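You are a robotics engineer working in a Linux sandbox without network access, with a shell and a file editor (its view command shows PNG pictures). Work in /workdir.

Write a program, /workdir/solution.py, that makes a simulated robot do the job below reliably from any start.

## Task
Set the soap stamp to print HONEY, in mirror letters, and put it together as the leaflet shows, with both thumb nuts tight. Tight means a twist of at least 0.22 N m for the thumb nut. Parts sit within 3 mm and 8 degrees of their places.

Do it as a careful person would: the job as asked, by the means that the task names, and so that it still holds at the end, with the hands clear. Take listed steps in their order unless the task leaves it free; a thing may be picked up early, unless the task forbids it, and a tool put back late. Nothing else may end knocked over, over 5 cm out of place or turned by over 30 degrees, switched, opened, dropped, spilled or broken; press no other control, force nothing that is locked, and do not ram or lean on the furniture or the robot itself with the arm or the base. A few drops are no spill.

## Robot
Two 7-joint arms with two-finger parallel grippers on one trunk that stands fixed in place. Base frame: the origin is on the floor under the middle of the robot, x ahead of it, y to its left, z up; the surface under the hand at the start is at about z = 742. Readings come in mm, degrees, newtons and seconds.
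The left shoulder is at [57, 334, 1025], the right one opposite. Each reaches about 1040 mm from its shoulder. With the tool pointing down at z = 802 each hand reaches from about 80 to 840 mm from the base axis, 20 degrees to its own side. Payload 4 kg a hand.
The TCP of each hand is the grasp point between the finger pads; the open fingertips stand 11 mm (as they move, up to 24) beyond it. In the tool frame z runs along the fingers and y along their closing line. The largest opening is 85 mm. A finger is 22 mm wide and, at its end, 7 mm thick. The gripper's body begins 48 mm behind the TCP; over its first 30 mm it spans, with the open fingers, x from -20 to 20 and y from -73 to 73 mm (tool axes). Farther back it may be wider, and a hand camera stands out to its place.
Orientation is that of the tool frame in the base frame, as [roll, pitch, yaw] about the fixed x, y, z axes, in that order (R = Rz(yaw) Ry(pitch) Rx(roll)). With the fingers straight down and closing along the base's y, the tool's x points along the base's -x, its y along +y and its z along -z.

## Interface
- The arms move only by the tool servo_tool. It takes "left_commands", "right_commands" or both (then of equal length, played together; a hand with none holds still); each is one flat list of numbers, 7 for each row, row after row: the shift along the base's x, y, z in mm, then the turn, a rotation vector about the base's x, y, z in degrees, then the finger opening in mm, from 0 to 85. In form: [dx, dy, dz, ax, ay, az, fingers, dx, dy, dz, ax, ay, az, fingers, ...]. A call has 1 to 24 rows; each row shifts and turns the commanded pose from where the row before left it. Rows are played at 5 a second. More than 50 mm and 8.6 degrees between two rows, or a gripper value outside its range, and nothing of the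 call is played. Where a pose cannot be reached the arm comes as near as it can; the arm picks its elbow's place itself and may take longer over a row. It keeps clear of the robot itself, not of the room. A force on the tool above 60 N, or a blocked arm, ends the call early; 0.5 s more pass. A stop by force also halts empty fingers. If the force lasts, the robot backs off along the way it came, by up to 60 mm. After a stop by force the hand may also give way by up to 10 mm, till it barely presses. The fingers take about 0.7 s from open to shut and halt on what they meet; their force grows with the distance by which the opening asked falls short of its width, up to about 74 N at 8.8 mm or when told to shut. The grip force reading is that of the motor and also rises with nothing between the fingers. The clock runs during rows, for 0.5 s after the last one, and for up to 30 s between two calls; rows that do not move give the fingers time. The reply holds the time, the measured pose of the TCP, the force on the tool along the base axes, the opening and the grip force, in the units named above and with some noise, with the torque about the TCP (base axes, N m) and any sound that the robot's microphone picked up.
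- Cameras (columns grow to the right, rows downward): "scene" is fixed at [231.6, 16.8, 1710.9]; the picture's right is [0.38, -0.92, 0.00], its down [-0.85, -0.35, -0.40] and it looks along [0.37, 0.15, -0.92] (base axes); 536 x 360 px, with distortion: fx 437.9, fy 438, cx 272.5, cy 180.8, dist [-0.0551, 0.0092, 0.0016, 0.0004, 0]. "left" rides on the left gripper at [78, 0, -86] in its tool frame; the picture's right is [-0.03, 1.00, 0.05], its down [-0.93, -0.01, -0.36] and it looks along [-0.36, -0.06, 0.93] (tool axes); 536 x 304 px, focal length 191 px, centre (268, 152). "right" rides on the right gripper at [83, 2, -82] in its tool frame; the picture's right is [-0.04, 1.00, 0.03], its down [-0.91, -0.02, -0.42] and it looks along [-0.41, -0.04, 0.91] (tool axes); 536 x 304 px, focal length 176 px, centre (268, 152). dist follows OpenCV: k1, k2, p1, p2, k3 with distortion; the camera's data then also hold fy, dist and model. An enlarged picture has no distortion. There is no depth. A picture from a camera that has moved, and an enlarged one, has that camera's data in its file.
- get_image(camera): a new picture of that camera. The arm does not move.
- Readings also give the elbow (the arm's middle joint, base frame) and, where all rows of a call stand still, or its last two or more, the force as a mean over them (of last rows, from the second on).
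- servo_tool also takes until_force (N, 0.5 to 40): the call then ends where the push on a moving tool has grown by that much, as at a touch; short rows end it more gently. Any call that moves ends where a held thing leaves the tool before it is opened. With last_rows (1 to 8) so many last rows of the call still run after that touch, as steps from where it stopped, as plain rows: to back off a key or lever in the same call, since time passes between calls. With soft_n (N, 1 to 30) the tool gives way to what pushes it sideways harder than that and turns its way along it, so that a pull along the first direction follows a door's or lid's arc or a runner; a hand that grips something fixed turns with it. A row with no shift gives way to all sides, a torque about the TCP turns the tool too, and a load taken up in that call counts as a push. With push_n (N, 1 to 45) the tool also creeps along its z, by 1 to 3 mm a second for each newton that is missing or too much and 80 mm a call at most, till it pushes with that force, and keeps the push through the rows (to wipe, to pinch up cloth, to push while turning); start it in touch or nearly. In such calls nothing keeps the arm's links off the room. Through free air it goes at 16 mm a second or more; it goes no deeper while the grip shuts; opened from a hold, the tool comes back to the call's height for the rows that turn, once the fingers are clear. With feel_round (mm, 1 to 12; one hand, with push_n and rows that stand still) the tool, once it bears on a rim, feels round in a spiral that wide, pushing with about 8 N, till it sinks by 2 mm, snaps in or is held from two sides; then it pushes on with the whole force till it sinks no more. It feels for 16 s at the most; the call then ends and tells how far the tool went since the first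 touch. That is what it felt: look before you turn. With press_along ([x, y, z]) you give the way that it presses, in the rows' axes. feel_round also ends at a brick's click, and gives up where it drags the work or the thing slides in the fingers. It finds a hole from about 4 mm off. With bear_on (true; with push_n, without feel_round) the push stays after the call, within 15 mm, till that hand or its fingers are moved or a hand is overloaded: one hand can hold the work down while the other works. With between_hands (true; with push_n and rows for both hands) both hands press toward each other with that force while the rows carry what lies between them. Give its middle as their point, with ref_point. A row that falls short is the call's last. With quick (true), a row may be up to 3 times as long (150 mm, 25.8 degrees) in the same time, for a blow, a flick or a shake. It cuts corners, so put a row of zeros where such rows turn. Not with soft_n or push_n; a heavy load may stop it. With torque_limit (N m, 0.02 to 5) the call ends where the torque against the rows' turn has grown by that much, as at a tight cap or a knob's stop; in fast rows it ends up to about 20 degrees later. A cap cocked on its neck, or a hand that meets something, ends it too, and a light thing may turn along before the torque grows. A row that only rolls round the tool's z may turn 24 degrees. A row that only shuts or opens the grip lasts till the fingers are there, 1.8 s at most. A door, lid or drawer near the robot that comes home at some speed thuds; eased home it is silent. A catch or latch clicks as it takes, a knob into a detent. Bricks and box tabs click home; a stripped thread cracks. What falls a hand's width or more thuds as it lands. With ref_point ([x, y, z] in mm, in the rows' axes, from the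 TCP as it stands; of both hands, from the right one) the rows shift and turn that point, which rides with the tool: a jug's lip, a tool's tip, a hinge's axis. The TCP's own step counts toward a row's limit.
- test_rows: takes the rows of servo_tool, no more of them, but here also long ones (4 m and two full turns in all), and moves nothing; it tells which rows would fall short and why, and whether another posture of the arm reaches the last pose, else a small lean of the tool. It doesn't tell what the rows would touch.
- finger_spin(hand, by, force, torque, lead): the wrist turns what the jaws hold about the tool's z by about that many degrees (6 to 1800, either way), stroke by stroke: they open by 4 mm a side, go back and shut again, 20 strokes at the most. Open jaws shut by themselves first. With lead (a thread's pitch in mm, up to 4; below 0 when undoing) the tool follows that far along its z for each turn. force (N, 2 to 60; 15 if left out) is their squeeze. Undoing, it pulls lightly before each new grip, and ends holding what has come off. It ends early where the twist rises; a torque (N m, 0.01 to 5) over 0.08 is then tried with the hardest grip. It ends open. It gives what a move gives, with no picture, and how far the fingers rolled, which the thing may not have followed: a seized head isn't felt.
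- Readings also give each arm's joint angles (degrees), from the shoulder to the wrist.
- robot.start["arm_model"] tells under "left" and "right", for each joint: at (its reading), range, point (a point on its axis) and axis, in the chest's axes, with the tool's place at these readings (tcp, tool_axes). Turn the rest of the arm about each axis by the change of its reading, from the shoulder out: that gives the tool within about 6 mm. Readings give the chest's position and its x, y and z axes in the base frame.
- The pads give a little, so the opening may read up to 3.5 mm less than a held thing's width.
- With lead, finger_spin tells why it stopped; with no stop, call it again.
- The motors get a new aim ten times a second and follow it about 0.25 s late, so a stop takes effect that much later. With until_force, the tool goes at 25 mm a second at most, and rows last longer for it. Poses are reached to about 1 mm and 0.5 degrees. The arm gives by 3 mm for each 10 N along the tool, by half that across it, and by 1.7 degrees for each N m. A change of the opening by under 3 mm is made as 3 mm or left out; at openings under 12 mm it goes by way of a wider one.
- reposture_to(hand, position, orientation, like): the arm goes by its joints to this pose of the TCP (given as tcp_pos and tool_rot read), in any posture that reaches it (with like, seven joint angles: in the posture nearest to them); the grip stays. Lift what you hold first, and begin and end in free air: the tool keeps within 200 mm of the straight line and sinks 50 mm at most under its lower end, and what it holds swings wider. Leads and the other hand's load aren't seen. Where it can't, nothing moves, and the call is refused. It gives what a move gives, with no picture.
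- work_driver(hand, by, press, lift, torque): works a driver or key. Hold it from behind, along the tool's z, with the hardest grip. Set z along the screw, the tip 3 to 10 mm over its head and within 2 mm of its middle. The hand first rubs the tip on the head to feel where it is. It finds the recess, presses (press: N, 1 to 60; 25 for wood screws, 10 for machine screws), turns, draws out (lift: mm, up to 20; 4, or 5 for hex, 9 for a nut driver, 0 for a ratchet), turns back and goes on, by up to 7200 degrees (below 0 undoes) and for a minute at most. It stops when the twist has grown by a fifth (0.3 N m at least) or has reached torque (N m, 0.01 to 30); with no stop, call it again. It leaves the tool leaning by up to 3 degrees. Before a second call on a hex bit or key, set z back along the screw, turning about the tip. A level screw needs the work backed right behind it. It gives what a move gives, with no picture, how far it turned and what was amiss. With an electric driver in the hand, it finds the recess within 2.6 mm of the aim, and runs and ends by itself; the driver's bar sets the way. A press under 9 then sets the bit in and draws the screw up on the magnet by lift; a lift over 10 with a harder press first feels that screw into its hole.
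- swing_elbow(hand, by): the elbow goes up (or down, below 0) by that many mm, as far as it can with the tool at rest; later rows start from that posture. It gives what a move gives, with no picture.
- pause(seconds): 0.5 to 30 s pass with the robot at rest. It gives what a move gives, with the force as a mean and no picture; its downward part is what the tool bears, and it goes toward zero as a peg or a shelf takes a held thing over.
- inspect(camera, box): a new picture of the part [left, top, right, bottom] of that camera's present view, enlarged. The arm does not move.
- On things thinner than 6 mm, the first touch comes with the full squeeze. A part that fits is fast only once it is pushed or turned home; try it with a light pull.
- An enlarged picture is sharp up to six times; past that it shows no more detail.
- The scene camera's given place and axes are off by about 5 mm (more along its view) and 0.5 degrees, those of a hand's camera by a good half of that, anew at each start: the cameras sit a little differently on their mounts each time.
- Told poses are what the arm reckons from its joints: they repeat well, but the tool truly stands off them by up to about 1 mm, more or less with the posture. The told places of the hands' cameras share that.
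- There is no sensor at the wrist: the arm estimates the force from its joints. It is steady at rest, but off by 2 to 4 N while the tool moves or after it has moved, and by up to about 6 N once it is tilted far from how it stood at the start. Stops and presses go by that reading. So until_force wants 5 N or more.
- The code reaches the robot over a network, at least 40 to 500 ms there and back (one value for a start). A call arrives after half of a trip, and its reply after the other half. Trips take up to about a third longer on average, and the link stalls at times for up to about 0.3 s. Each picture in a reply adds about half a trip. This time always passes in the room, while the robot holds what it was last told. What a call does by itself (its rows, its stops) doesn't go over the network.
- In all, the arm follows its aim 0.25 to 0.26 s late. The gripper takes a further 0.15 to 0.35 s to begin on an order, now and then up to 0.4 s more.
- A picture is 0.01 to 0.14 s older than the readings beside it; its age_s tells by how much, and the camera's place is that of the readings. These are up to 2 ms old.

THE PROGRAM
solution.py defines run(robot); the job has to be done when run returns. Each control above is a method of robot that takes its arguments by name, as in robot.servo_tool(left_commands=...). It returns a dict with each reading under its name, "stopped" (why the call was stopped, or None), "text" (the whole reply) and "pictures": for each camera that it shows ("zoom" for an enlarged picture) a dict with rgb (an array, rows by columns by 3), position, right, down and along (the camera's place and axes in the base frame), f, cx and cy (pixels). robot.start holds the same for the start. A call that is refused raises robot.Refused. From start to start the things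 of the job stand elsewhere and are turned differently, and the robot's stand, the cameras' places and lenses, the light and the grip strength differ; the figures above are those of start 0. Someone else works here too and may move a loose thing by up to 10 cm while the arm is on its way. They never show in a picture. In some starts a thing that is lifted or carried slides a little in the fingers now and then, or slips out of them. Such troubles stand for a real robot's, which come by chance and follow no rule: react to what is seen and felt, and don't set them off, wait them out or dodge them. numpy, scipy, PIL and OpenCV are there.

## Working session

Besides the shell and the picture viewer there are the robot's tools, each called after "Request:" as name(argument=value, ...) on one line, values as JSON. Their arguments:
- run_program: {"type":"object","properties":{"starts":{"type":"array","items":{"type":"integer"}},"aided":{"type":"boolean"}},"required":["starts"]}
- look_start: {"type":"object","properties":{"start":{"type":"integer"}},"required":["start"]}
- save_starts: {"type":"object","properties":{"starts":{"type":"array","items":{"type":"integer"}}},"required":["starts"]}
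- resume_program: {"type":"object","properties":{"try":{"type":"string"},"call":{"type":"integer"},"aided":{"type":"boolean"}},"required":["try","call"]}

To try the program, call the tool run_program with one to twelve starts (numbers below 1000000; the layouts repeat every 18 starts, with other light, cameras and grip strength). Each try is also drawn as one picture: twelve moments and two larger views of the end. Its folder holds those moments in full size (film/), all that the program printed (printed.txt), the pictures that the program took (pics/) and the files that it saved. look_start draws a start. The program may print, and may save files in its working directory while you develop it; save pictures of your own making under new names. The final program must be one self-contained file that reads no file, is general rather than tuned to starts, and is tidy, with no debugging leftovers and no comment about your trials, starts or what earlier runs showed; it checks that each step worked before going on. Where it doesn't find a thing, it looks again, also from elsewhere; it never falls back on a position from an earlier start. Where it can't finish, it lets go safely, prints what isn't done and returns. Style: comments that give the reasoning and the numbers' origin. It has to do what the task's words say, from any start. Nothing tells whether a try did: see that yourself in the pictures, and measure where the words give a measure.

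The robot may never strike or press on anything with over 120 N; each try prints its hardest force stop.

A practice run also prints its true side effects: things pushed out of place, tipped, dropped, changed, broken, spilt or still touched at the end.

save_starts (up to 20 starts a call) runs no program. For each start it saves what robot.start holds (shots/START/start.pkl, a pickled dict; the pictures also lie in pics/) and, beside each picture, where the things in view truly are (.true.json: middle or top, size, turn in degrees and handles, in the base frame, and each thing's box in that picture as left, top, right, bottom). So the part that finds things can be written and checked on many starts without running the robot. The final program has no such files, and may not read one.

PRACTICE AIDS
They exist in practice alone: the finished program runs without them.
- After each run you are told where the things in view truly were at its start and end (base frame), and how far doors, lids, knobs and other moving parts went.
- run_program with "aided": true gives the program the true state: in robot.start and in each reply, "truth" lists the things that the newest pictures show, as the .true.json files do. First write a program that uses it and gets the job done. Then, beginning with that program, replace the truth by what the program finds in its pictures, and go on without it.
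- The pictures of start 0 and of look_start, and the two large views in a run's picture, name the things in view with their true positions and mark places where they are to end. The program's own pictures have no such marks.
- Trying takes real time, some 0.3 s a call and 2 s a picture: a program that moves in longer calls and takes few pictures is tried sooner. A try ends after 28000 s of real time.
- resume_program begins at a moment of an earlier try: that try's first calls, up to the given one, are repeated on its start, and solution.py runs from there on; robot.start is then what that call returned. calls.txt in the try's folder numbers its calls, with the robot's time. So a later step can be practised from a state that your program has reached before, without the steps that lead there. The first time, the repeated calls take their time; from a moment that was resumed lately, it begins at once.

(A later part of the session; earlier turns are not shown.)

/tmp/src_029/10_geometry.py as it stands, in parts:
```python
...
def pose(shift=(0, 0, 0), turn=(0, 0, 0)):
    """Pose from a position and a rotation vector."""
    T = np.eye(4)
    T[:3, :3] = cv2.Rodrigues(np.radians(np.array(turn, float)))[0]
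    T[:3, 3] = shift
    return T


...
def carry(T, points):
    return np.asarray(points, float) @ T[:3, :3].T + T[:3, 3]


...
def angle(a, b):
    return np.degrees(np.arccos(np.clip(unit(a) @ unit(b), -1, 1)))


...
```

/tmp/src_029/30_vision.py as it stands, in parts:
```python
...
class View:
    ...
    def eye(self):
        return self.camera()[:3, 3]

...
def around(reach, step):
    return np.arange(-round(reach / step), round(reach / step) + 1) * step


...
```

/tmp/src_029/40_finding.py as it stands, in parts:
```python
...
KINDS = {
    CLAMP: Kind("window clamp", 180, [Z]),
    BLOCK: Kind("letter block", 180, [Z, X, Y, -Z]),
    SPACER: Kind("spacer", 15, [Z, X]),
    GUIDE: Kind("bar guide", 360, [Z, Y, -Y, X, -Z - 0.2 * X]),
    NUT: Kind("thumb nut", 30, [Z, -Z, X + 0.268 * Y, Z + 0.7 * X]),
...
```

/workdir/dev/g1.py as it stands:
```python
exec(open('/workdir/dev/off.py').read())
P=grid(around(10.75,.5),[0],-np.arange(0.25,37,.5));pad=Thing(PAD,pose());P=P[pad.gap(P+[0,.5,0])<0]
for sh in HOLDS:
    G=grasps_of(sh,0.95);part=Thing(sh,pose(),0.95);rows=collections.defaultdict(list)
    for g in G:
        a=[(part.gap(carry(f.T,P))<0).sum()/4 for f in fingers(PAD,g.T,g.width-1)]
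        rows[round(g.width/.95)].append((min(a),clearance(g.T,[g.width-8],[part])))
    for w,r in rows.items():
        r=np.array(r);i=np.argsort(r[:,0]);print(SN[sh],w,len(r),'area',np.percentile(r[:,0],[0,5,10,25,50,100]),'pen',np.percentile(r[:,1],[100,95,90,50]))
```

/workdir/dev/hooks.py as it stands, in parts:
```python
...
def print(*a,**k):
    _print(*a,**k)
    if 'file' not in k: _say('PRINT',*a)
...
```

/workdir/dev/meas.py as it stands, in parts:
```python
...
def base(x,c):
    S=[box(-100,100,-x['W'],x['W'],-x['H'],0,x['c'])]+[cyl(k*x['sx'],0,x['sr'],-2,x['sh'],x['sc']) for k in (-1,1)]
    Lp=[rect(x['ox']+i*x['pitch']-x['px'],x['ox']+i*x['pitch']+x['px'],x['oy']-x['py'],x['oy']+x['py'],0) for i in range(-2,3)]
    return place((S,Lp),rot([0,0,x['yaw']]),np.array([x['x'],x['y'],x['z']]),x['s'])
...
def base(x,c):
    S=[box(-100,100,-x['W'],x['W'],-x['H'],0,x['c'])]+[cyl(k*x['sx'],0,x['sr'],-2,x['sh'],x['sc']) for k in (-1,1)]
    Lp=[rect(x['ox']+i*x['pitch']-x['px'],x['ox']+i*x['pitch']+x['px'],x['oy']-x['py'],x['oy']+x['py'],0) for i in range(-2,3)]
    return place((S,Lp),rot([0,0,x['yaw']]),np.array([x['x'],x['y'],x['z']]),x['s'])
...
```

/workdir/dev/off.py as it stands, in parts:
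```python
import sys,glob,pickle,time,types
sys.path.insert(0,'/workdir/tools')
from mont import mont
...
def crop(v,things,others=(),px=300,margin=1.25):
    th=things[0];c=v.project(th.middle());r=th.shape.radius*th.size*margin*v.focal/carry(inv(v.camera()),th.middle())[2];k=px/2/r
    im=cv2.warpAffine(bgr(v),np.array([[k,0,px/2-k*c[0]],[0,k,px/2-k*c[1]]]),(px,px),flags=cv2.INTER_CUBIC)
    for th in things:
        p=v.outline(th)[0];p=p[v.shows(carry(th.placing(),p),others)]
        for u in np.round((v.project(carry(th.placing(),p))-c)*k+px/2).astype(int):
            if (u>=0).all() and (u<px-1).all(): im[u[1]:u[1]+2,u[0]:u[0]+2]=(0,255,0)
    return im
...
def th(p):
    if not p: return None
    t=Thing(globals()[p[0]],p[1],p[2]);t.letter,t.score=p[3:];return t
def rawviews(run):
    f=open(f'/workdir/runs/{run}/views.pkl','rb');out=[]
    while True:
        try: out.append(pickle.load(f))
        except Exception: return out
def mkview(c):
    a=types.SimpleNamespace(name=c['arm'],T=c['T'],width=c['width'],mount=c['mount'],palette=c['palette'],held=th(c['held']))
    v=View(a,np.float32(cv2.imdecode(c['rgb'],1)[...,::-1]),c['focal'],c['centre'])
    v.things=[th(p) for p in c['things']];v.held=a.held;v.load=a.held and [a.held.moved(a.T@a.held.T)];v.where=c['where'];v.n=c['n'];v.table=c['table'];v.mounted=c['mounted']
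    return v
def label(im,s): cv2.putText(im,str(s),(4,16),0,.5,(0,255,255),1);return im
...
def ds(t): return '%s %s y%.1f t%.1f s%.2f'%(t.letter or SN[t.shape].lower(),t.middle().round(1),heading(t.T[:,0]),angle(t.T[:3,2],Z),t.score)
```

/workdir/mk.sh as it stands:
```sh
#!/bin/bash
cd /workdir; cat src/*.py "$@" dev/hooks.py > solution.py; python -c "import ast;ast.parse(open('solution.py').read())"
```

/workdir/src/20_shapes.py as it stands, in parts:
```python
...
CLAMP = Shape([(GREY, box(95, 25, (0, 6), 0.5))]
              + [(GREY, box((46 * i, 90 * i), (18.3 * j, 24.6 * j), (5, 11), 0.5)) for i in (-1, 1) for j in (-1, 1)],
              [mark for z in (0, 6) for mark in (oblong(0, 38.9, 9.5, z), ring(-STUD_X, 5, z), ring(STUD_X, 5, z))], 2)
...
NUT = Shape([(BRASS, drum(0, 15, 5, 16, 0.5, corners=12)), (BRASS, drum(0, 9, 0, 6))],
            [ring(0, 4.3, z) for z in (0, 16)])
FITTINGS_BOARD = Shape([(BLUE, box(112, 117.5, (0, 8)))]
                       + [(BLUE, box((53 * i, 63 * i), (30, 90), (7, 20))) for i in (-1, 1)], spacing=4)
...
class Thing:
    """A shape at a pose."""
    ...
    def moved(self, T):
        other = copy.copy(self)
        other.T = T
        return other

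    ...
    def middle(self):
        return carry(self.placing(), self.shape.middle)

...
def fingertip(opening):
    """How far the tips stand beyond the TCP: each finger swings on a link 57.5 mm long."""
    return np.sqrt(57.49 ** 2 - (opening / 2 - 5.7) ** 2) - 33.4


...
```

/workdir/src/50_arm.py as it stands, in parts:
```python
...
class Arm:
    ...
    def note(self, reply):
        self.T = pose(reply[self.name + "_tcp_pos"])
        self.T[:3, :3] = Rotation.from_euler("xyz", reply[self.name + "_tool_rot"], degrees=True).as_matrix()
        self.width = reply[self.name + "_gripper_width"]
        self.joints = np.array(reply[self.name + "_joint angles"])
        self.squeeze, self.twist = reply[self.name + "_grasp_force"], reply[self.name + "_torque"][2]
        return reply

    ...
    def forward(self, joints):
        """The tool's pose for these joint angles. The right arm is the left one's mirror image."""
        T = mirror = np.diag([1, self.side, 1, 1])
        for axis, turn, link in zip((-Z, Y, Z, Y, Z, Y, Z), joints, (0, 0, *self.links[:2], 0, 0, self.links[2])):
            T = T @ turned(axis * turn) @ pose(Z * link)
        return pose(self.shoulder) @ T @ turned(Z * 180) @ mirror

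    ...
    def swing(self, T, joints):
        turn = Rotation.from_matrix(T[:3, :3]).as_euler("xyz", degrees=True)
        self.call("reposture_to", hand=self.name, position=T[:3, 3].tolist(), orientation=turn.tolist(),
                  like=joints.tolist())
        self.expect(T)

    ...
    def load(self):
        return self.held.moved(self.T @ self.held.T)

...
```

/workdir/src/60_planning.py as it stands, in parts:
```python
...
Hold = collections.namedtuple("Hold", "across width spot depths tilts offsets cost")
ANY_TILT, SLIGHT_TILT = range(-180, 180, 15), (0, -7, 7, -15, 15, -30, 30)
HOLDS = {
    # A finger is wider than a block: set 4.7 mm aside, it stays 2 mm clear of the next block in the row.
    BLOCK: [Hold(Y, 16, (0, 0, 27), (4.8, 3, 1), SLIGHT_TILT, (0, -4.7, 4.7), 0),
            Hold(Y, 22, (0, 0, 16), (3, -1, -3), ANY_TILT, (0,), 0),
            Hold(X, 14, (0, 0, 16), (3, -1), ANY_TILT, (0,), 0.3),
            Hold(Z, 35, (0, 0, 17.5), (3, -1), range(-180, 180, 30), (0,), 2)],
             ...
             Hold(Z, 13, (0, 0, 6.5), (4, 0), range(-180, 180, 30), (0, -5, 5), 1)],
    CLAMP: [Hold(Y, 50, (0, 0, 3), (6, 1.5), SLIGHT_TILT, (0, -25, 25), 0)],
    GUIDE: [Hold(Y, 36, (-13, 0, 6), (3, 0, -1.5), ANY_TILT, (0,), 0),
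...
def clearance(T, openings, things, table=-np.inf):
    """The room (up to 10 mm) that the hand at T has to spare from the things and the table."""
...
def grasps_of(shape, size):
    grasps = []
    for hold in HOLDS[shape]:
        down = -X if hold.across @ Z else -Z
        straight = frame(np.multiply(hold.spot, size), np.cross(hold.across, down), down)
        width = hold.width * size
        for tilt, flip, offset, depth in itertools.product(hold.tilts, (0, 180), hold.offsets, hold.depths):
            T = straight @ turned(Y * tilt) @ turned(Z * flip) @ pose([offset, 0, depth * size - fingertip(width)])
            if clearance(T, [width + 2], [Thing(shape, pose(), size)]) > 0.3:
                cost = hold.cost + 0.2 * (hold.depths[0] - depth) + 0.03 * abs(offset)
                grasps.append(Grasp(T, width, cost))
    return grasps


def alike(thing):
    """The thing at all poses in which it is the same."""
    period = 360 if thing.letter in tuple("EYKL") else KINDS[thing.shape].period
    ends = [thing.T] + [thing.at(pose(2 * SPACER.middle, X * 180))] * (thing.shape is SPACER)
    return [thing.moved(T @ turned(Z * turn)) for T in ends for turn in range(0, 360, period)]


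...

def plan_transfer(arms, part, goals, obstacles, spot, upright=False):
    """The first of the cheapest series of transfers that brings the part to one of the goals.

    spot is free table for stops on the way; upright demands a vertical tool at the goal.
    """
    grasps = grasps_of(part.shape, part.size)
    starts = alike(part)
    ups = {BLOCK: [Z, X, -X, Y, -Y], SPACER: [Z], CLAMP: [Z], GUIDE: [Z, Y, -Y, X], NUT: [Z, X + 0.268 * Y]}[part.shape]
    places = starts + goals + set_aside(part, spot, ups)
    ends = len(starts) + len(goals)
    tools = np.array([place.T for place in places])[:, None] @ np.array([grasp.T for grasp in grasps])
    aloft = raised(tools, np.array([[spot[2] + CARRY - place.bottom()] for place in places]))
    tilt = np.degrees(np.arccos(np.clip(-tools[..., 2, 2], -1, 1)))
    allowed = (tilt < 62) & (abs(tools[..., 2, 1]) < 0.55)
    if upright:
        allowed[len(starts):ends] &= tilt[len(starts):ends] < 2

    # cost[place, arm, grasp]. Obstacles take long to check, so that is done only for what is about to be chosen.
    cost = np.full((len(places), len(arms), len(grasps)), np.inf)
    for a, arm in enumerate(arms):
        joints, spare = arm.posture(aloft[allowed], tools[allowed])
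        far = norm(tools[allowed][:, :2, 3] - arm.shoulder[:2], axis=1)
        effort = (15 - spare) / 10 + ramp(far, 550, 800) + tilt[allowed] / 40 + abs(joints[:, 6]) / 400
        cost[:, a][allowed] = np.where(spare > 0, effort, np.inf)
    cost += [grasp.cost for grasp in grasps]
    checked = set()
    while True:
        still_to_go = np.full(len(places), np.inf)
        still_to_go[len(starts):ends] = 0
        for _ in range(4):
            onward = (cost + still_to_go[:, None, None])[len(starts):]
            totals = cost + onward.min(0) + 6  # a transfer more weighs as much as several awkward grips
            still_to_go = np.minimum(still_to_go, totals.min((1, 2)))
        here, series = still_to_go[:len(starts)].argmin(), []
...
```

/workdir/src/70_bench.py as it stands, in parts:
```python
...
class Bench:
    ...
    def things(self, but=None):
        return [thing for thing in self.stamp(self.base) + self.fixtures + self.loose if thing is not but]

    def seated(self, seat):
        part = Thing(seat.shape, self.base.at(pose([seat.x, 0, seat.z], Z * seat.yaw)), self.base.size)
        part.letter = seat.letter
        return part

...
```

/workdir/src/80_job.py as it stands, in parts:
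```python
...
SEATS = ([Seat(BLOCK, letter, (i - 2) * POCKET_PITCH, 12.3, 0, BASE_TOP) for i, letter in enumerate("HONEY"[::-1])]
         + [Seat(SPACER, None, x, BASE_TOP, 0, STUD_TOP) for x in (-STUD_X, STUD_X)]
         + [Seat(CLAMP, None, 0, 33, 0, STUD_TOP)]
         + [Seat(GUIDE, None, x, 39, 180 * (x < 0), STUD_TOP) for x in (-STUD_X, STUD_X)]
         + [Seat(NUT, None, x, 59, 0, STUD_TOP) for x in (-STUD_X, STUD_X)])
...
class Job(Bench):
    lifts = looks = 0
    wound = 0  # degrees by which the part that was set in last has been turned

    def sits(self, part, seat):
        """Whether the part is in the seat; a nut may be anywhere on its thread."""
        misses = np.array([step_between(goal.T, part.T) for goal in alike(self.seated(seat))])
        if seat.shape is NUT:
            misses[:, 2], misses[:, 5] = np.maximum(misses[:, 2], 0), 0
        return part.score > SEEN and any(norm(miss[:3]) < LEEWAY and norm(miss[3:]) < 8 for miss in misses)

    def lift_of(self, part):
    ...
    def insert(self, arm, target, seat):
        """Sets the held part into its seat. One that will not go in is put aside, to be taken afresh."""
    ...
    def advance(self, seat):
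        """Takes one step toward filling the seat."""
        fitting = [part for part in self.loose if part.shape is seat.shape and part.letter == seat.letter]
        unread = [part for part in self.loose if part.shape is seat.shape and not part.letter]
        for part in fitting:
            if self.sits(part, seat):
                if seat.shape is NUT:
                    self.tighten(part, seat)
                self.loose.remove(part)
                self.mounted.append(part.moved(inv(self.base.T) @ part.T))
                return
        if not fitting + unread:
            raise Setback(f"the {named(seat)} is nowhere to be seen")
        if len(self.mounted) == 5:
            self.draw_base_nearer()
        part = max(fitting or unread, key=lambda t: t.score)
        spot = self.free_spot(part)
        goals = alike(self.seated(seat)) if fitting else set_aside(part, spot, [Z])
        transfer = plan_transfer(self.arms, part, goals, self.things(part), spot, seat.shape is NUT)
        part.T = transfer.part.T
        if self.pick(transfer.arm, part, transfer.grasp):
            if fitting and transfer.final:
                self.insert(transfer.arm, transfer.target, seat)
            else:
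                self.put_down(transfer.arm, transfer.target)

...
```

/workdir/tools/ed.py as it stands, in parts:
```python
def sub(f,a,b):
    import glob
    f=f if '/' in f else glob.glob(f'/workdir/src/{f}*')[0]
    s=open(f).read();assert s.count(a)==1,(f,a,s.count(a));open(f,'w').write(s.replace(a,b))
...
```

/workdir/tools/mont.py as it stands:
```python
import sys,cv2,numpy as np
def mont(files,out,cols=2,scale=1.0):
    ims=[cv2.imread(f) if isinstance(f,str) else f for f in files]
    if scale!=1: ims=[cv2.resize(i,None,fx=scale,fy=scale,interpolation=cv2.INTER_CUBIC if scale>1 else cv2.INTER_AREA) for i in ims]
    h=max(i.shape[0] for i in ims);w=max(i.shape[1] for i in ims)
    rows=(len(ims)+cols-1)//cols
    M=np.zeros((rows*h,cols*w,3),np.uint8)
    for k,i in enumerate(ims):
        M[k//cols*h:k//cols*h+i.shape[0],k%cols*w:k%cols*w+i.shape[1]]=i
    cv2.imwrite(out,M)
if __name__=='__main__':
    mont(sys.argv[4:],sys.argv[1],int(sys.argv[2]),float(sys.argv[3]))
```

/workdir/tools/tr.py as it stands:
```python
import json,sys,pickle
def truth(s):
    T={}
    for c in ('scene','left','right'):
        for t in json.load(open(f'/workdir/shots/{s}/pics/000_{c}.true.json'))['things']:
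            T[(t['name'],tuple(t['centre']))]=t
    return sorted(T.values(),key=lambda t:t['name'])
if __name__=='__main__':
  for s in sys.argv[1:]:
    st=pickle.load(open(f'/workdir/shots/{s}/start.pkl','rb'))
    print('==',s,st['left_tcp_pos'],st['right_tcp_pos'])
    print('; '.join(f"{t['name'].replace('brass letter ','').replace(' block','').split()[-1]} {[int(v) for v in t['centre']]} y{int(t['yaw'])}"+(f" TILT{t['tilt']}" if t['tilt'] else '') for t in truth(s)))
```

```bash
cd /workdir && python - <<'EOF'
import pickle,re
for run in ('029_start46','027_start39','029_start21','030_start31'):
    st,L=pickle.load(open(f'runs/{run}/rec.pkl','rb'))
    ls=[l for l in open(f'runs/{run}/log.txt') if 'REFUSED' in l]
    for n in sorted({int(l[1:].split()[0]) for l in ls}):
        r=[x for x in L if x[0]<=n][-1][3];nx=[x for x in L if x[0]>n][0]
        print(run,n)
        for h in('left','right'): print('  ',h,r[h+'_tcp_pos'],r[h+'_tool_rot'],r[h+'_joint angles'],r[h+'_elbow'],r[h+'_gripper_width'])
        for l in ls:
            if int(l[1:].split()[0])==n: print('    ',re.sub(r'(\.\d)\d+',r'\1',l)[:260].strip())
        print('   next',nx[1],re.sub(r'(\.\d)\d+',r'\1',str(nx[2]))[:220])
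EOF
```

```text
029_start46 507
   left [525.2, -7.5, 864.4] [-179.9, 45.1, 120.0] [7.5, 38.3, -20.9, 117.4, -124.2, 17.5, -19.3] [317.1, 302.1, 1357.1] 14.0
   right [460.7, -500.3, 1013.3] [179.9, 0.0, -59.9] [-45.3, 22.3, -31.9, 88.6, 12.2, 72.6, -48.2] [165.0, -446.0, 1414.9] 54.5
     [507 565 v59] REFUSED reposture_to {'hand': 'left', 'position': [699.1, 110.8, 868.9], 'orientation': [-179.9, -44.6, -87.7], 'like': [-7.3, 59.2, -17.4, 61.6, -34.1, 61.7, 103.3]} it found no way there; nothing moved
     [507 565 v59] REFUSED reposture_to {'hand': 'left', 'position': [524.4, 171.1, 902.5], 'orientation': [173.2, -7.9, -57.7], 'like': [0.0, 33.0, -19.1, 92.0, 0.0, 55.0, 42.0]} it found no way there; nothing moved
     [507 565 v59] REFUSED reposture_to {'hand': 'left', 'position': [448.6, 200.2, 1035.6], 'orientation': [176.9, -3.8, -60.5], 'like': [0.0, 15.0, -19.1, 92.0, 0.0, 73.0, 42.0]} it found no way there; nothing moved
   next reposture_to {'hand': 'left', 'position': [525.4, -8.3, 864.3], 'orientation': [-179.9, 45.1, 119.9], 'like': [5.3, 38.2, -24.3, 117.9, -128.1, 15.8, -14.7]}
029_start46 724
   left [525.5, -6.2, 865.9] [179.8, 45.2, 119.6] [7.6, 38.0, -20.3, 117.5, -123.2, 18.0, -19.9] [315.9, 300.9, 1357.9] 14.0
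   right [460.2, -499.0, 1013.3] [-179.8, 0.2, -60.1] [-44.7, 21.9, -30.8, 88.8, 11.3, 72.4, -47.8] [164.9, -443.2, 1416.0] 85.2
     [724 776 v81] REFUSED reposture_to {'hand': 'left', 'position': [698.9, 112.0, 872.4], 'orientation': [180.0, -45.4, -87.5], 'like': [-7.8, 59.1, -17.4, 61.9, -34.9, 62.0, 103.9]} it found no way there; nothing moved
     [724 776 v81] REFUSED reposture_to {'hand': 'left', 'position': [525.5, 174.6, 902.1], 'orientation': [173.3, -7.8, -57.3], 'like': [-0.1, 33.0, -18.8, 92.0, 0.0, 55.0, 42.0]} it found no way there; nothing moved
     [724 776 v81] REFUSED reposture_to {'hand': 'left', 'position': [449.6, 203.1, 1035.4], 'orientation': [176.9, -3.7, -60.0], 'like': [-0.1, 15.0, -18.8, 92.0, 0.0, 73.0, 42.0]} it found no way there; nothing moved
   next reposture_to {'hand': 'left', 'position': [357.6, 2.8, 865.2], 'orientation': [179.8, 45.2, 119.6], 'like': [14.1, 30.9, -29.1, 145.6, -173.8, 35.3, 19.7]}
029_start46 2104
   left [460.4, 443.8, 1012.5] [179.9, 0.1, 59.9] [-40.7, 20.0, -33.8, 92.2, 11.4, 71.3, -55.1] [161.7, 426.1, 1421.0] 85.2
   right [440.5, 15.1, 868.0] [179.8, 45.0, 121.9] [54.6, 55.4, -17.8, 72.1, 48.9, 89.6, 36.6] [264.9, -52.1, 1265.2] 29.2
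     [2104 2438 v249] REFUSED reposture_to {'hand': 'right', 'position': [460.8, -11.1, 862.9], 'orientation': [179.9, -45.3, 135.0], 'like': [6.7, 54.1, -18.5, 76.1, -26.6, 74.0, 127.1]} it found no way there; nothing moved
   next reposture_to {'hand': 'right', 'position': [384.9, 37.3, 901.0], 'orientation': [-179.9, -9.8, 127.7], 'like': [30.6, 33.0, -18.1, 92.0, 0.0, 55.0, 81.8]}
027_start39 1531
   left [446.7, 22.0, 864.2] [179.9, 45.2, 90.4] [-3.9, 39.7, -23.8, 115.6, -64.9, 32.0, -45.8] [325.1, 354.2, 1349.9] 27.2
   right [459.8, -499.9, 1010.3] [-180.0, -0.2, -59.7] [-45.3, 22.1, -31.8, 89.3, 12.2, 71.8, -48.1] [165.1, -445.0, 1416.0] 64.7
     [1531 1983 v188] REFUSED reposture_to {'hand': 'left', 'position': [449.9, 18.8, 860.6], 'orientation': [179.9, -44.7, -104.9], 'like': [-1.7, 43.4, -21.9, 103.8, -44.9, 44.8, 125.7]} it found no way there; nothing moved
   next reposture_to {'hand': 'left', 'position': [523.4, 164.9, 908.4], 'orientation': [171.8, -9.4, -55.7], 'like': [-2.8, 33.0, -22.8, 92.0, 0.0, 55.0, 39.9]}
029_start21 571
   left [460.2, 377.4, 1009.9] [180.0, 0.1, 59.9] [-37.9, 20.0, -42.1, 94.7, 13.9, 70.8, -67.0] [166.0, 421.9, 1421.9] 85.0
   right [460.3, -499.5, 1010.4] [-179.9, 0.1, -60.0] [-48.3, 23.2, -36.5, 89.0, 14.1, 72.5, -50.2] [163.2, -456.0, 1413.0] 85.0
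     [571 573 v68] REFUSED reposture_to {'hand': 'right', 'position': [526.2, 342.0, 863.3], 'orientation': [-179.9, 29.9, -168.6], 'like': [61.4, 72.6, -15.5, 21.5, 40.8, 70.5, 118.9]} it found no way there; nothing moved
   next reposture_to {'hand': 'right', 'position': [478.6, -68.8, 914.6], 'orientation': [-169.9, -9.9, 61.9], 'like': [6.5, 33.0, -26.0, 92.0, 0.0, 55.0, 34.3]}
030_start31 427
   left [806.2, 54.8, 867.5] [179.6, -44.8, -78.7] [1.3, 73.3, -16.8, 29.3, -29.2, 67.6, 83.3] [461.8, 326.9, 1148.0] 22.4
   right [460.6, -500.1, 1011.6] [-179.8, 0.0, -59.9] [-45.6, 22.2, -32.1, 89.0, 12.0, 72.2, -48.1] [164.9, -445.9, 1416.1] 54.0
     [427 550 v58] REFUSED reposture_to {'hand': 'left', 'position': [588.1, -140.7, 867.7], 'orientation': [180.0, -44.7, 3.4], 'like': [47.4, 53.0, -18.7, 77.1, 75.3, 54.3, -109.4]} it found no way there; nothing moved
   next reposture_to {'hand': 'left', 'position': [424.8, 2.8, 900.3], 'orientation': [170.3, 0.9, -26.2], 'like': [24.3, 33.0, -17.7, 92.0, 0.0, 55.0, -13.0]}
```

```bash
cd /workdir && cat > dev/g2.py <<'EOF'
exec(open('/workdir/dev/off.py').read())
import re
j=Job(types.SimpleNamespace(start=pickle.load(open('/workdir/shots/46/start.pkl','rb'))))
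def leg(arm,a,b):
    P=np.array([arm.forward(q)[:3,3] for q in np.linspace(a,b,50)]);L=np.linspace(P[0],P[-1],200)
    return 'sink %.0f off %.0f'%(min(P[0,2],P[-1,2])-P[:,2].min(),distance.cdist(P,L).min(1).max())
for run in ('029_start46','027_start39','029_start21','030_start31'):
    st,L=pickle.load(open(f'runs/{run}/rec.pkl','rb'));seen=set()
    for l in open(f'runs/{run}/log.txt'):
        if 'REFUSED' not in l: continue
        n=int(l[1:].split()[0])
        if n in seen: continue
        seen.add(n);k=eval(l[l.index('{'):l.index('}')+1]);h=k['hand'];arm=j.arms[h=='right']
        a=np.array([x for x in L if x[0]<=n][-1][3][h+'_joint angles']);b=np.array(k['like']);m=(a+b)/2
        print(run,n,leg(arm,a,b))
        for s in [np.r_[m[0], bow, m[2], 92, 0, 88 - bow, m[6]] for bow in (33,15)]+[m-np.eye(7)[1]*15]:
            print('    ',arm.forward(s)[:3,3],leg(arm,a,s),'|',leg(arm,s,b))
# accepted legs, for comparison
for run in ('029_start46',):
    st,L=pickle.load(open(f'runs/{run}/rec.pkl','rb'));out=[]
    for p,x in zip(L,L[1:]):
        if x[1]=='reposture_to':
            h=x[2]['hand'];out.append(leg(j.arms[h=='right'],np.array(p[3][h+'_joint angles']),np.array(x[3][h+'_joint angles'])))
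    print(sorted(out,key=lambda s:-int(s.split()[1]))[:8],sorted(out,key=lambda s:-int(s.split()[3]))[:8])
EOF
python dev/g2.py
```

```text
029_start46 507 sink 0 off 118
     [524.44 171.11 902.56] sink 0 off 77 | sink 0 off 15
     [ 448.64  200.22 1035.6 ] sink 0 off 149 | sink 0 off 28
     [ 657.05  -35.26 1092.39] sink 0 off 25 | sink 0 off 18
029_start46 724 sink 0 off 116
     [525.52 174.64 902.14] sink 0 off 74 | sink 0 off 16
     [ 449.61  203.13 1035.44] sink 0 off 146 | sink 0 off 28
     [ 656.47  -32.25 1092.8 ] sink 0 off 25 | sink 0 off 18
029_start46 2104 sink 52 off 91
     [384.95  37.38 901.06] sink 11 off 37 | sink 0 off 13
     [ 333.67  -25.07 1035.02] sink 0 off 19 | sink 0 off 12
     [428.01 -22.72 929.92] sink 0 off 21 | sink 0 off 24
027_start39 1531 sink 0 off 5
     [523.85 164.95 908.64] sink 0 off 14 | sink 0 off 8
     [ 446.99  195.59 1037.96] sink 0 off 43 | sink 0 off 15
     [480.34  16.04 966.55] sink 0 off 4 | sink 0 off 4
029_start21 571 sink 0 off 217
     [478.92 -68.65 914.63] sink 0 off 53 | sink 0 off 68
     [ 409.12 -115.74 1040.29] sink 0 off 46 | sink 0 off 91
     [ 703.09 -163.34 1125.34] sink 0 off 54 | sink 0 off 75
030_start31 427 sink 87 off 103
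     [425.22   2.88 900.56] sink 0 off 57 | sink 12 off 55
     [ 367.13   58.84 1034.83] sink 0 off 78 | sink 0 off 69
     [696.45 -21.94 963.76] sink 0 off 30 | sink 0 off 25
['sink 83 off 90', 'sink 67 off 130', 'sink 54 off 85', 'sink 15 off 19', 'sink 13 off 36', 'sink 10 off 11', 'sink 5 off 6', 'sink 5 off 6'] ['sink 0 off 184', 'sink 0 off 133', 'sink 67 off 130', 'sink 0 off 120', 'sink 0 off 119', 'sink 0 off 118', 'sink 0 off 110', 'sink 0 off 108']
```

```bash
cd /workdir && cat tools/ed.py && python - <<'EOF'
import sys;sys.path.insert(0,'/workdir/tools')
from ed import *
sub('60','''    CLAMP: [Hold(Y, 50, (0, 0, 3), (6, 1.5), SLIGHT_TILT, (0, -25, 25), 0)],''',
'''    CLAMP: [Hold(Y, 50, (x, 0, 3), (6, 1.5, -0.7, -3), SLIGHT_TILT, (0,), abs(x) / 30) for x in around(60, 15)],''')
sub('60','''    grasps = []
    for hold in HOLDS[shape]:''','''    """The grasps at which the open fingers clear the part, and the pads overlap it by 2.4 mm or more."""
    grasps, part = [], Thing(shape, pose(), size)
    for hold in HOLDS[shape]:''')
sub('60','''            if clearance(T, [width + 2], [Thing(shape, pose(), size)]) > 0.3:''','''            if clearance(T, [width + 2], [part]) > 0.3 and clearance(T, [width - 8], [part]) < -2.8:''')
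EOF
cat > dev/g3.py <<'EOF'
exec(open('/workdir/dev/off.py').read())
R=rawviews('030_start62')
st,L=pickle.load(open('runs/030_start62/rec.pkl','rb'))
for i in (104,122,140,158,176,194):
    c=R[i];j=Job(types.SimpleNamespace(start=st));m=c['mounted']
    T=[th(p) for p in c['things']];j.table=c['table'];j.base=T[0];j.mounted=[t.moved(inv(j.base.T)@t.T) for t in T[1:1+m]]
    j.fixtures=[t for t in T[1+m:] if t.shape not in KINDS];j.loose=[t for t in T[1+m:] if t.shape in KINDS];j.arms[0].wall=686
    part=[t for t in j.loose if t.shape is CLAMP][0];t0=time.time()
    G=grasps_of(CLAMP,part.size);print(len(G),time.time()-t0,ds(part),'in board',carry(inv(j.fixtures[1].T),part.middle()),part.T[2,:3])
    ok=[g for g in G if clearance(part.T@g.T,[g.width-2,g.width+8],j.things(part),j.table)>0]
    print(len(ok),sorted({tuple(carry(g.T,Z*fingertip(g.width)).round()[[0,2]].tolist()) for g in ok}))
    try:
        r=plan_transfer(j.arms,part,alike(j.seated(SEATS[m])),j.things(part),np.r_[450,0,j.table])
        print(r.arm.name,[angle((t.T@r.grasp.T)[:3,2],-Z) for t in (r.part,r.target)],carry(r.grasp.T,Z*fingertip(r.grasp.width)),r.final,time.time()-t0)
    except Setback as e: print(e)
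ims=[]
for i in (104,105,122,123,194,195):
    v=mkview(R[i]);ims.append(label(crop(v,[t for t in v.things if t.shape is CLAMP]+[t for t in v.things if t.shape is FITTINGS_BOARD],px=500),i))
cv2.imwrite('/tmp/a.png',np.vstack([np.hstack(ims[:3]),np.hstack(ims[3:])]))
EOF
python dev/g3.py
```

```text
def sub(f,a,b):
    import glob
    f=f if '/' in f else glob.glob(f'/workdir/src/{f}*')[0]
    s=open(f).read();assert s.count(a)==1,(f,a,s.count(a));open(f,'w').write(s.replace(a,b))
def between(f,a,b,new):
    import glob
    f=f if '/' in f else glob.glob(f'/workdir/src/{f}*')[0]
    s=open(f).read();assert s.count(a)==1,(f,a,s.count(a));i=s.index(a);j=s.index(b,i+1) if b else len(s);open(f,'w').write(s[:i]+new+s[j:])
474 0.5431468486785889 clamp [716.9 -15.5 753.2] y-55.3 t0.0 s0.51 in board [-102.63   98.78   12.69] [0. 0. 1.]
237 [(-59.0, -2.0), (-58.0, -3.0), (-58.0, 5.0), (-57.0, -3.0), (-57.0, 1.0), (-57.0, 2.0), (-57.0, 3.0), (-57.0, 6.0), (-56.0, -3.0), (-56.0, 1.0), (-56.0, 2.0), (-56.0, 3.0), (-56.0, 6.0), (-55.0, -3.0), (-55.0, 5.0), (-54.0, -2.0), (-45.0, -2.0), (-44.0, -3.0), (-44.0, 5.0), (-43.0, -3.0), (-43.0, 1.0), (-43.0, 2.0), (-43.0, 3.0), (-43.0, 6.0), (-42.0, -3.0), (-42.0, 1.0), (-42.0, 2.0), (-42.0, 3.0), (-42.0, 6.0), (-41.0, -3.0), (-41.0, 5.0), (-39.0, -2.0), (-31.0, -2.0), (-30.0, -3.0), (-30.0, 5.0), (-29.0, -3.0), (-29.0, 1.0), (-29.0, 2.0), (-29.0, 3.0), (-29.0, 6.0), (-28.0, -3.0), (-28.0, 1.0), (-28.0, 3.0), (-27.0, -3.0), (-27.0, 2.0), (-27.0, 5.0), (-27.0, 6.0), (-25.0, -2.0), (-16.0, 5.0), (-15.0, 6.0), (-14.0, 1.0), (-14.0, 3.0), (-13.0, 2.0), (-13.0, 5.0), (-13.0, 6.0), (-1.0, 5.0), (-1.0, 6.0), (0.0, 1.0), (0.0, 3.0), (1.0, 5.0), (1.0, 6.0), (13.0, 5.0), (13.0, 6.0), (14.0, 1.0), (14.0, 3.0), (15.0, 6.0), (16.0, 5.0), (27.0, 5.0), (56.0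, 3.0), (56.0, 6.0), (57.0, 3.0), (57.0, 6.0), (58.0, 5.0)]
left [np.float64(7.00000000092635), np.float64(7.00000000092635)] [-27.51   0.    -2.78] True 2.6341960430145264
474 5.245208740234375e-06 clamp [724.2 -10.8 750.6] y127.8 t14.9 s0.52 in board [-105.1   106.83   10.56] [-0.    0.26  0.97]
64 [(-57.0, 6.0), (-56.0, 3.0), (-56.0, 6.0), (-43.0, 6.0), (-42.0, 3.0), (-42.0, 6.0), (-29.0, 6.0), (-27.0, 6.0), (-15.0, 6.0), (-13.0, 6.0), (-1.0, 6.0), (1.0, 6.0), (13.0, 6.0), (15.0, 6.0), (27.0, 6.0), (29.0, 6.0), (42.0, 6.0), (43.0, 6.0), (56.0, 6.0), (57.0, 6.0)]
left [np.float64(21.069010347510005), np.float64(15.000000000413364)] [0.73 0.   5.54] True 3.0867624282836914
474 4.291534423828125e-06 clamp [725.5 -10.2 750.8] y128.0 t14.3 s0.53 in board [-105.41  108.54   10.39] [-0.    0.25  0.97]
78 [(-57.0, 6.0), (-56.0, 3.0), (-56.0, 6.0), (-43.0, 6.0), (-42.0, 3.0), (-42.0, 6.0), (-29.0, 6.0), (-28.0, 3.0), (-27.0, 6.0), (-15.0, 6.0), (-14.0, 3.0), (-13.0, 6.0), (-1.0, 6.0), (0.0, 3.0), (1.0, 6.0), (13.0, 6.0), (14.0, 3.0), (15.0, 6.0), (27.0, 6.0), (28.0, 3.0), (29.0, 6.0), (42.0, 3.0), (42.0, 6.0), (43.0, 6.0), (56.0, 3.0), (56.0, 6.0), (57.0, 6.0)]
left [np.float64(20.748990386291762), np.float64(15.000000000413364)] [0.73 0.   5.54] True 3.051835298538208
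474 4.76837158203125e-06 clamp [727.5  -8.2 750.7] y129.3 t14.3 s0.57 in board [-106.64  111.04   10.51] [-0.    0.25  0.97]
78 [(-57.0, 6.0), (-56.0, 3.0), (-56.0, 6.0), (-43.0, 6.0), (-42.0, 3.0), (-42.0, 6.0), (-29.0, 6.0), (-28.0, 3.0), (-27.0, 6.0), (-15.0, 6.0), (-14.0, 3.0), (-13.0, 6.0), (-1.0, 6.0), (0.0, 3.0), (1.0, 6.0), (13.0, 6.0), (14.0, 3.0), (15.0, 6.0), (27.0, 6.0), (28.0, 3.0), (29.0, 6.0), (42.0, 3.0), (42.0, 6.0), (43.0, 6.0), (56.0, 3.0), (56.0, 6.0), (57.0, 6.0)]
left [np.float64(20.678786123434854), np.float64(15.000000000413364)] [0.73 0.   5.54] True 3.112490177154541
474 5.0067901611328125e-06 clamp [730.4  -7.2 750.8] y130.5 t14.7 s0.49 in board [-106.81  113.98   10.48] [-0.    0.25  0.97]
78 [(-57.0, 6.0), (-56.0, 3.0), (-56.0, 6.0), (-43.0, 6.0), (-42.0, 3.0), (-42.0, 6.0), (-29.0, 6.0), (-28.0, 3.0), (-27.0, 6.0), (-15.0, 6.0), (-14.0, 3.0), (-13.0, 6.0), (-1.0, 6.0), (0.0, 3.0), (1.0, 6.0), (13.0, 6.0), (14.0, 3.0), (15.0, 6.0), (27.0, 6.0), (28.0, 3.0), (29.0, 6.0), (42.0, 3.0), (42.0, 6.0), (43.0, 6.0), (56.0, 3.0), (56.0, 6.0), (57.0, 6.0)]
left [np.float64(20.968651730511876), np.float64(15.000000000413364)] [0.73 0.   5.54] True 3.1328659057617188
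474 5.7220458984375e-06 clamp [730.5  -5.8 750.4] y131.4 t14.2 s0.56 in board [-108.09  114.58   10.07] [0.   0.25 0.97]
78 [(-57.0, 6.0), (-56.0, 3.0), (-56.0, 6.0), (-43.0, 6.0), (-42.0, 3.0), (-42.0, 6.0), (-29.0, 6.0), (-28.0, 3.0), (-27.0, 6.0), (-15.0, 6.0), (-14.0, 3.0), (-13.0, 6.0), (-1.0, 6.0), (0.0, 3.0), (1.0, 6.0), (13.0, 6.0), (14.0, 3.0), (15.0, 6.0), (27.0, 6.0), (28.0, 3.0), (29.0, 6.0), (42.0, 3.0), (42.0, 6.0), (43.0, 6.0), (56.0, 3.0), (56.0, 6.0), (57.0, 6.0)]
left [np.float64(20.527875934287632), np.float64(15.000000000413364)] [0.73 0.   5.54] True 3.0618326663970947
```

View /tmp/a.png

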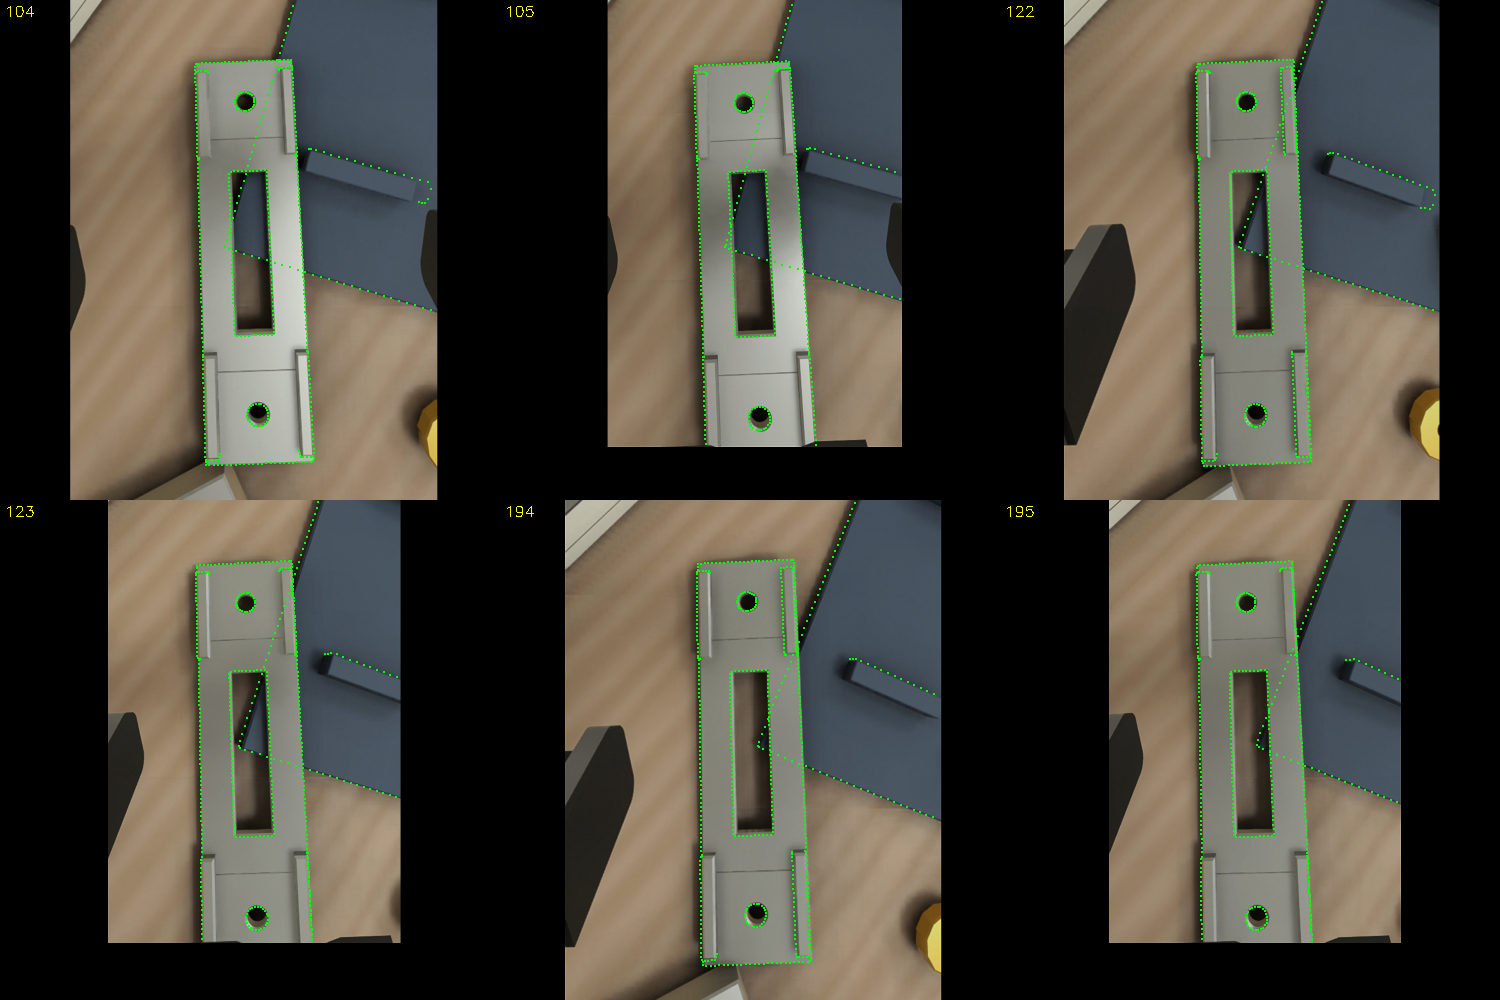

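```bash
cd /workdir && python - <<'EOF'
import sys;sys.path.insert(0,'/workdir/tools')
from ed import *
sub('60','clearance(T, [width - 8], [part]) < -2.8','clearance(T @ pose(4 * Y), [width], [part]) < -2.8')
EOF
python dev/g3.py | cut -c1-300; python dev/g1.py
```

```text
432 0.5458378791809082 clamp [716.9 -15.5 753.2] y-55.3 t0.0 s0.51 in board [-102.63   98.78   12.69] [0. 0. 1.]
207 [(-59.0, -2.0), (-58.0, -3.0), (-58.0, 5.0), (-57.0, -3.0), (-57.0, 1.0), (-57.0, 2.0), (-57.0, 3.0), (-57.0, 6.0), (-56.0, -3.0), (-56.0, 1.0), (-56.0, 2.0), (-56.0, 3.0), (-56.0, 6.0), (-55.0, -3.0), (-55.0, 5.0), (-54.0, -2.0), (-45.0, -2.0), (-44.0, -3.0), (-44.0, 5.0), (-43.0, -3.0), (-43.0
left [np.float64(7.00000000092635), np.float64(7.00000000092635)] [-27.51   0.    -2.78] True 2.5458931922912598
432 3.814697265625e-06 clamp [724.2 -10.8 750.6] y127.8 t14.9 s0.52 in board [-105.1   106.83   10.56] [-0.    0.26  0.97]
36 [(-57.0, 6.0), (-56.0, 6.0), (-43.0, 6.0), (-42.0, 6.0), (42.0, 6.0), (43.0, 6.0), (56.0, 6.0), (57.0, 6.0)]
left [np.float64(21.069010347510005), np.float64(15.000000000413364)] [43.02  0.    5.54] True 3.6794493198394775
432 3.337860107421875e-06 clamp [725.5 -10.2 750.8] y128.0 t14.3 s0.53 in board [-105.41  108.54   10.39] [-0.    0.25  0.97]
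36 [(-57.0, 6.0), (-56.0, 6.0), (-43.0, 6.0), (-42.0, 6.0), (42.0, 6.0), (43.0, 6.0), (56.0, 6.0), (57.0, 6.0)]
left [np.float64(20.748990386291762), np.float64(15.000000000413364)] [43.02  0.    5.54] True 3.639195442199707
432 4.5299530029296875e-06 clamp [727.5  -8.2 750.7] y129.3 t14.3 s0.57 in board [-106.64  111.04   10.51] [-0.    0.25  0.97]
36 [(-57.0, 6.0), (-56.0, 6.0), (-43.0, 6.0), (-42.0, 6.0), (42.0, 6.0), (43.0, 6.0), (56.0, 6.0), (57.0, 6.0)]
left [np.float64(20.678786123434854), np.float64(15.000000000413364)] [43.02  0.    5.54] True 3.680147886276245
432 4.291534423828125e-06 clamp [730.4  -7.2 750.8] y130.5 t14.7 s0.49 in board [-106.81  113.98   10.48] [-0.    0.25  0.97]
36 [(-57.0, 6.0), (-56.0, 6.0), (-43.0, 6.0), (-42.0, 6.0), (42.0, 6.0), (43.0, 6.0), (56.0, 6.0), (57.0, 6.0)]
left [np.float64(20.968651730511876), np.float64(15.000000000413364)] [43.02  0.    5.54] True 3.706054449081421
432 4.5299530029296875e-06 clamp [730.5  -5.8 750.4] y131.4 t14.2 s0.56 in board [-108.09  114.58   10.07] [0.   0.25 0.97]
36 [(-57.0, 6.0), (-56.0, 6.0), (-43.0, 6.0), (-42.0, 6.0), (42.0, 6.0), (43.0, 6.0), (56.0, 6.0), (57.0, 6.0)]
left [np.float64(20.527875934287632), np.float64(15.000000000413364)] [43.02  0.    5.54] True 3.712623119354248
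BLOCK 16 90 area [ 73.75  74.5   74.5   77.5   97.75 130.75] pen [-4.48 -4.48 -4.48 -4.48]
BLOCK 22 142 area [ 20.25  21.08  28.25  45.5   63.25 131.75] pen [-3.36 -3.78 -4.32 -4.48]
BLOCK 14 96 area [118.75 121.25 122.25 138.25 199.75 307.25] pen [-4.13 -4.48 -4.48 -4.48]
BLOCK 35 24 area [ 50.    50.    50.    53.19  71.88 102.75] pen [-4.45 -4.46 -4.51 -4.51]
SPACER 20 432 area [ 4.25  7.75  9.25 19.75 41.25 67.75] pen [-3.95 -4.16 -4.18 -4.4 ]
SPACER 13 144 area [116.25 116.25 116.25 116.25 155.25 207.75] pen [-4.51 -4.51 -4.51 -4.51]
CLAMP 50 432 area [ 35.    36.    44.    85.62 106.75 234.75] pen [-2.99 -3.2  -3.2  -3.23]
GUIDE 36 144 area [ 77.5   88.59 109.   136.75 194.38 316.75] pen [-4.48 -4.48 -4.48 -4.48]
GUIDE 48 96 area [ 88.25  91.25 101.5  150.69 177.75 221.25] pen [-4.48 -4.48 -4.48 -4.48]
NUT 29 144 area [20.   20.07 20.5  24.44 47.75 76.25] pen [-3.68 -4.23 -4.49 -4.49]
NUT 16 24 area [201.25 201.25 201.25 201.25 201.25 201.25] pen [-4.48 -4.48 -4.48 -4.48]
```

```bash
cd /workdir && python - <<'EOF'
import sys;sys.path.insert(0,'/workdir/tools')
from ed import *
sub('60','T @ pose(4 * Y), [width]','T @ pose(5 * Y), [width]')
sub('60','obstacles, spot, upright=False):','obstacles, spot, tried):')
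sub('60','''    spot is free table for stops on the way; upright demands a vertical tool at the goal.''',
'''    spot is free table for stops on the way; tried lists the tool poses that have not done the job so far.''')
sub('60','''    if upright:
''','''    if part.shape is NUT:  # its thread starts best from an upright hand
''')
sub('60','''    cost += [grasp.cost for grasp in grasps]
''','''    repeats = sum((norm((tools - T) * [60, 60, 60, 1], axis=(2, 3)) < 8 for T in tried), 0 * tilt)  # 5 degrees, 8 mm
    cost += 0.3 * repeats[:, None] ** 2 + [grasp.cost for grasp in grasps]
''')
sub('80','''spot, seat.shape is NUT)
''','''spot, self.tried)
        self.tried += (transfer.part.T @ transfer.grasp.T, transfer.target.T @ transfer.grasp.T)
''')
sub('80','''                self.mounted.append(part.moved(inv(self.base.T) @ part.T))
''','''                self.mounted.append(part.moved(inv(self.base.T) @ part.T))
                self.tried = ()
''')
sub('80','''    lifts = looks = 0
''','''    lifts = looks = 0
    tried = ()  # the tool poses that have been planned for the seat that is next to fill
''')
EOF
sed -n '505,510p' runs/029_start46/calls.txt | cut -c1-160
cat > solution.py <<'EOF'
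EOF
cat src/*.py > solution.py; cat >> solution.py <<'EOF'

def run(robot):
    import pickle
    st=pickle.load(open('/workdir/runs/029_start46/rec.pkl','rb'))[0] if False else None
    a=np.array(robot.start['left_joint angles']);print(a)
    arm=Arm.__new__(Arm);arm.robot,arm.name,arm.side,arm.held,arm.opening=robot,'left',1,None,7
    arm.shoulder,arm.links=SHO,LINKS;arm.note(robot.start);T0=arm.T
    b=np.array([-7.3, 59.2, -17.4, 61.6, -34.1, 61.7, 103.3]);m=(a+b)/2
    for name,q in (('direct',b),('mid-up',m-15*np.eye(7)[1]),('target',b),('back',a),('j5',np.r_[a[:4],-60,a[5:]]),('back',a),('j7',np.r_[a[:6],60]),('back',a)):
        try: arm.swing(arm.forward(q),q);print(name,'ok',arm.joints,arm.width)
        except Setback as e: print(name,e)
EOF
python - <<'EOF'
exec(open('/workdir/dev/off.py').read())
st,L=pickle.load(open('/workdir/runs/029_start46/rec.pkl','rb'))
a=Arm(types.SimpleNamespace(start=st),'left')
open('/workdir/solution.py','a').write(f'SHO=np.array({a.shoulder.tolist()});LINKS=np.array({a.links.tolist()})\n')
EOF
```

```text
505 560.8 s inspect
506 562.5 s servo_tool
507 564.9 s servo_tool
508 567.0 s reposture_to
509 568.3 s pause
510 568.5 s inspect
```

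Request:
resume_program(try="029_start46", call=507, aided=true)

```text
start 46: the program ran to its end; ended at 586 s after 8 calls; force stops 0; side effects: none; picture: runs/031_start46/film.png
truly, at the start (base frame, mm): stamp base middle [670.0, 94.0, 772.0], turned 2.0 degrees; brass letter h block middle [752.0, 234.0, 760.0], turned -50.0 degrees; brass letter o block middle [758.0, 273.0, 760.0], turned -35.0 degrees; brass letter n block middle [762.0, 332.0, 749.0], turned -3.0 degrees; brass letter e block middle [766.0, 174.0, 760.0], turned 108.0 degrees; brass letter y block middle [538.0, 316.0, 753.0], turned 76.0 degrees; window clamp middle [684.0, -171.0, 767.0], turned 89.0 degrees; black spacer middle [525.0, -192.0, 756.0], turned -66.0 degrees; red bar guide middle [593.0, -190.0, 760.0], turned -179.0 degrees; black spacer middle [542.0, -259.0, 756.0], turned 178.0 degrees; red bar guide middle [621.0, -256.0, 760.0], turned -96.0 degrees; thumb nut middle [536.0, -129.0, 758.0], turned -4.0 degrees; thumb nut middle [568.0, -297.0, 758.0], turned -127.0 degrees; fittings board middle [614.0, -206.0, 752.0], turned -78.0 degrees; brass letter l block middle [606.0, 262.0, 768.0], turned 87.0 degrees; brass letter k block middle [608.0, 302.0, 768.0], turned -93.0 degrees
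truly, at the end (base frame, mm): stamp base middle [670.0, 94.0, 772.0], turned 2.0 degrees; brass letter h block middle [752.0, 234.0, 760.0], turned -50.0 degrees; brass letter o block middle [758.0, 273.0, 760.0], turned -35.0 degrees; brass letter n block middle [450.0, 0.0, 749.0], turned -90.0 degrees; brass letter e block middle [766.0, 174.0, 760.0], turned 108.0 degrees; brass letter y block middle [487.0, 74.0, 753.0], turned 8.0 degrees; window clamp middle [684.0, -171.0, 767.0], turned 89.0 degrees; black spacer middle [525.0, -192.0, 756.0], turned -66.0 degrees; red bar guide middle [593.0, -190.0, 760.0], turned -179.0 degrees; black spacer middle [542.0, -259.0, 756.0], turned 178.0 degrees; red bar guide middle [621.0, -256.0, 760.0], turned -96.0 degrees; thumb nut middle [536.0, -129.0, 758.0], turned -4.0 degrees; thumb nut middle [568.0, -297.0, 758.0], turned -127.0 degrees; fittings board middle [614.0, -206.0, 752.0], turned -78.0 degrees; brass letter l block middle [606.0, 262.0, 768.0], turned 87.0 degrees; type board middle [652.0, 279.0, 750.0], turned -93.0 degrees
[   7.5   38.3  -20.9  117.4 -124.2   17.5  -19.3]
direct the left arm refuses a move (it found no way there; nothing moved)
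mid-up the left arm refuses a move (it found no way there; nothing moved)
target the left arm refuses a move (it found no way there; nothing moved)
back ok [   7.4   38.9  -20.9  116.9 -123.9   17.5  -19.3] 14.0
j5 ok [  7.4  38.9 -20.9 117.  -60.8  17.3 -18.3] 14.0
back the left hand did not get to where it was sent
j7 ok [   9.6   38.3  -17.7  116.7 -120.5   18.9   55.4] 7.2
back ok [   6.    39.4  -22.6  116.6 -124.    16.5  -18.5] 7.2
```

```bash
cd /workdir && rm -rf runs/*/pics; printf 'MAX_LOOKS=12\nSEATS=SEATS[:8]\n' > dev/short.py && ./mk.sh dev/short.py
```

```text
(no output)
```

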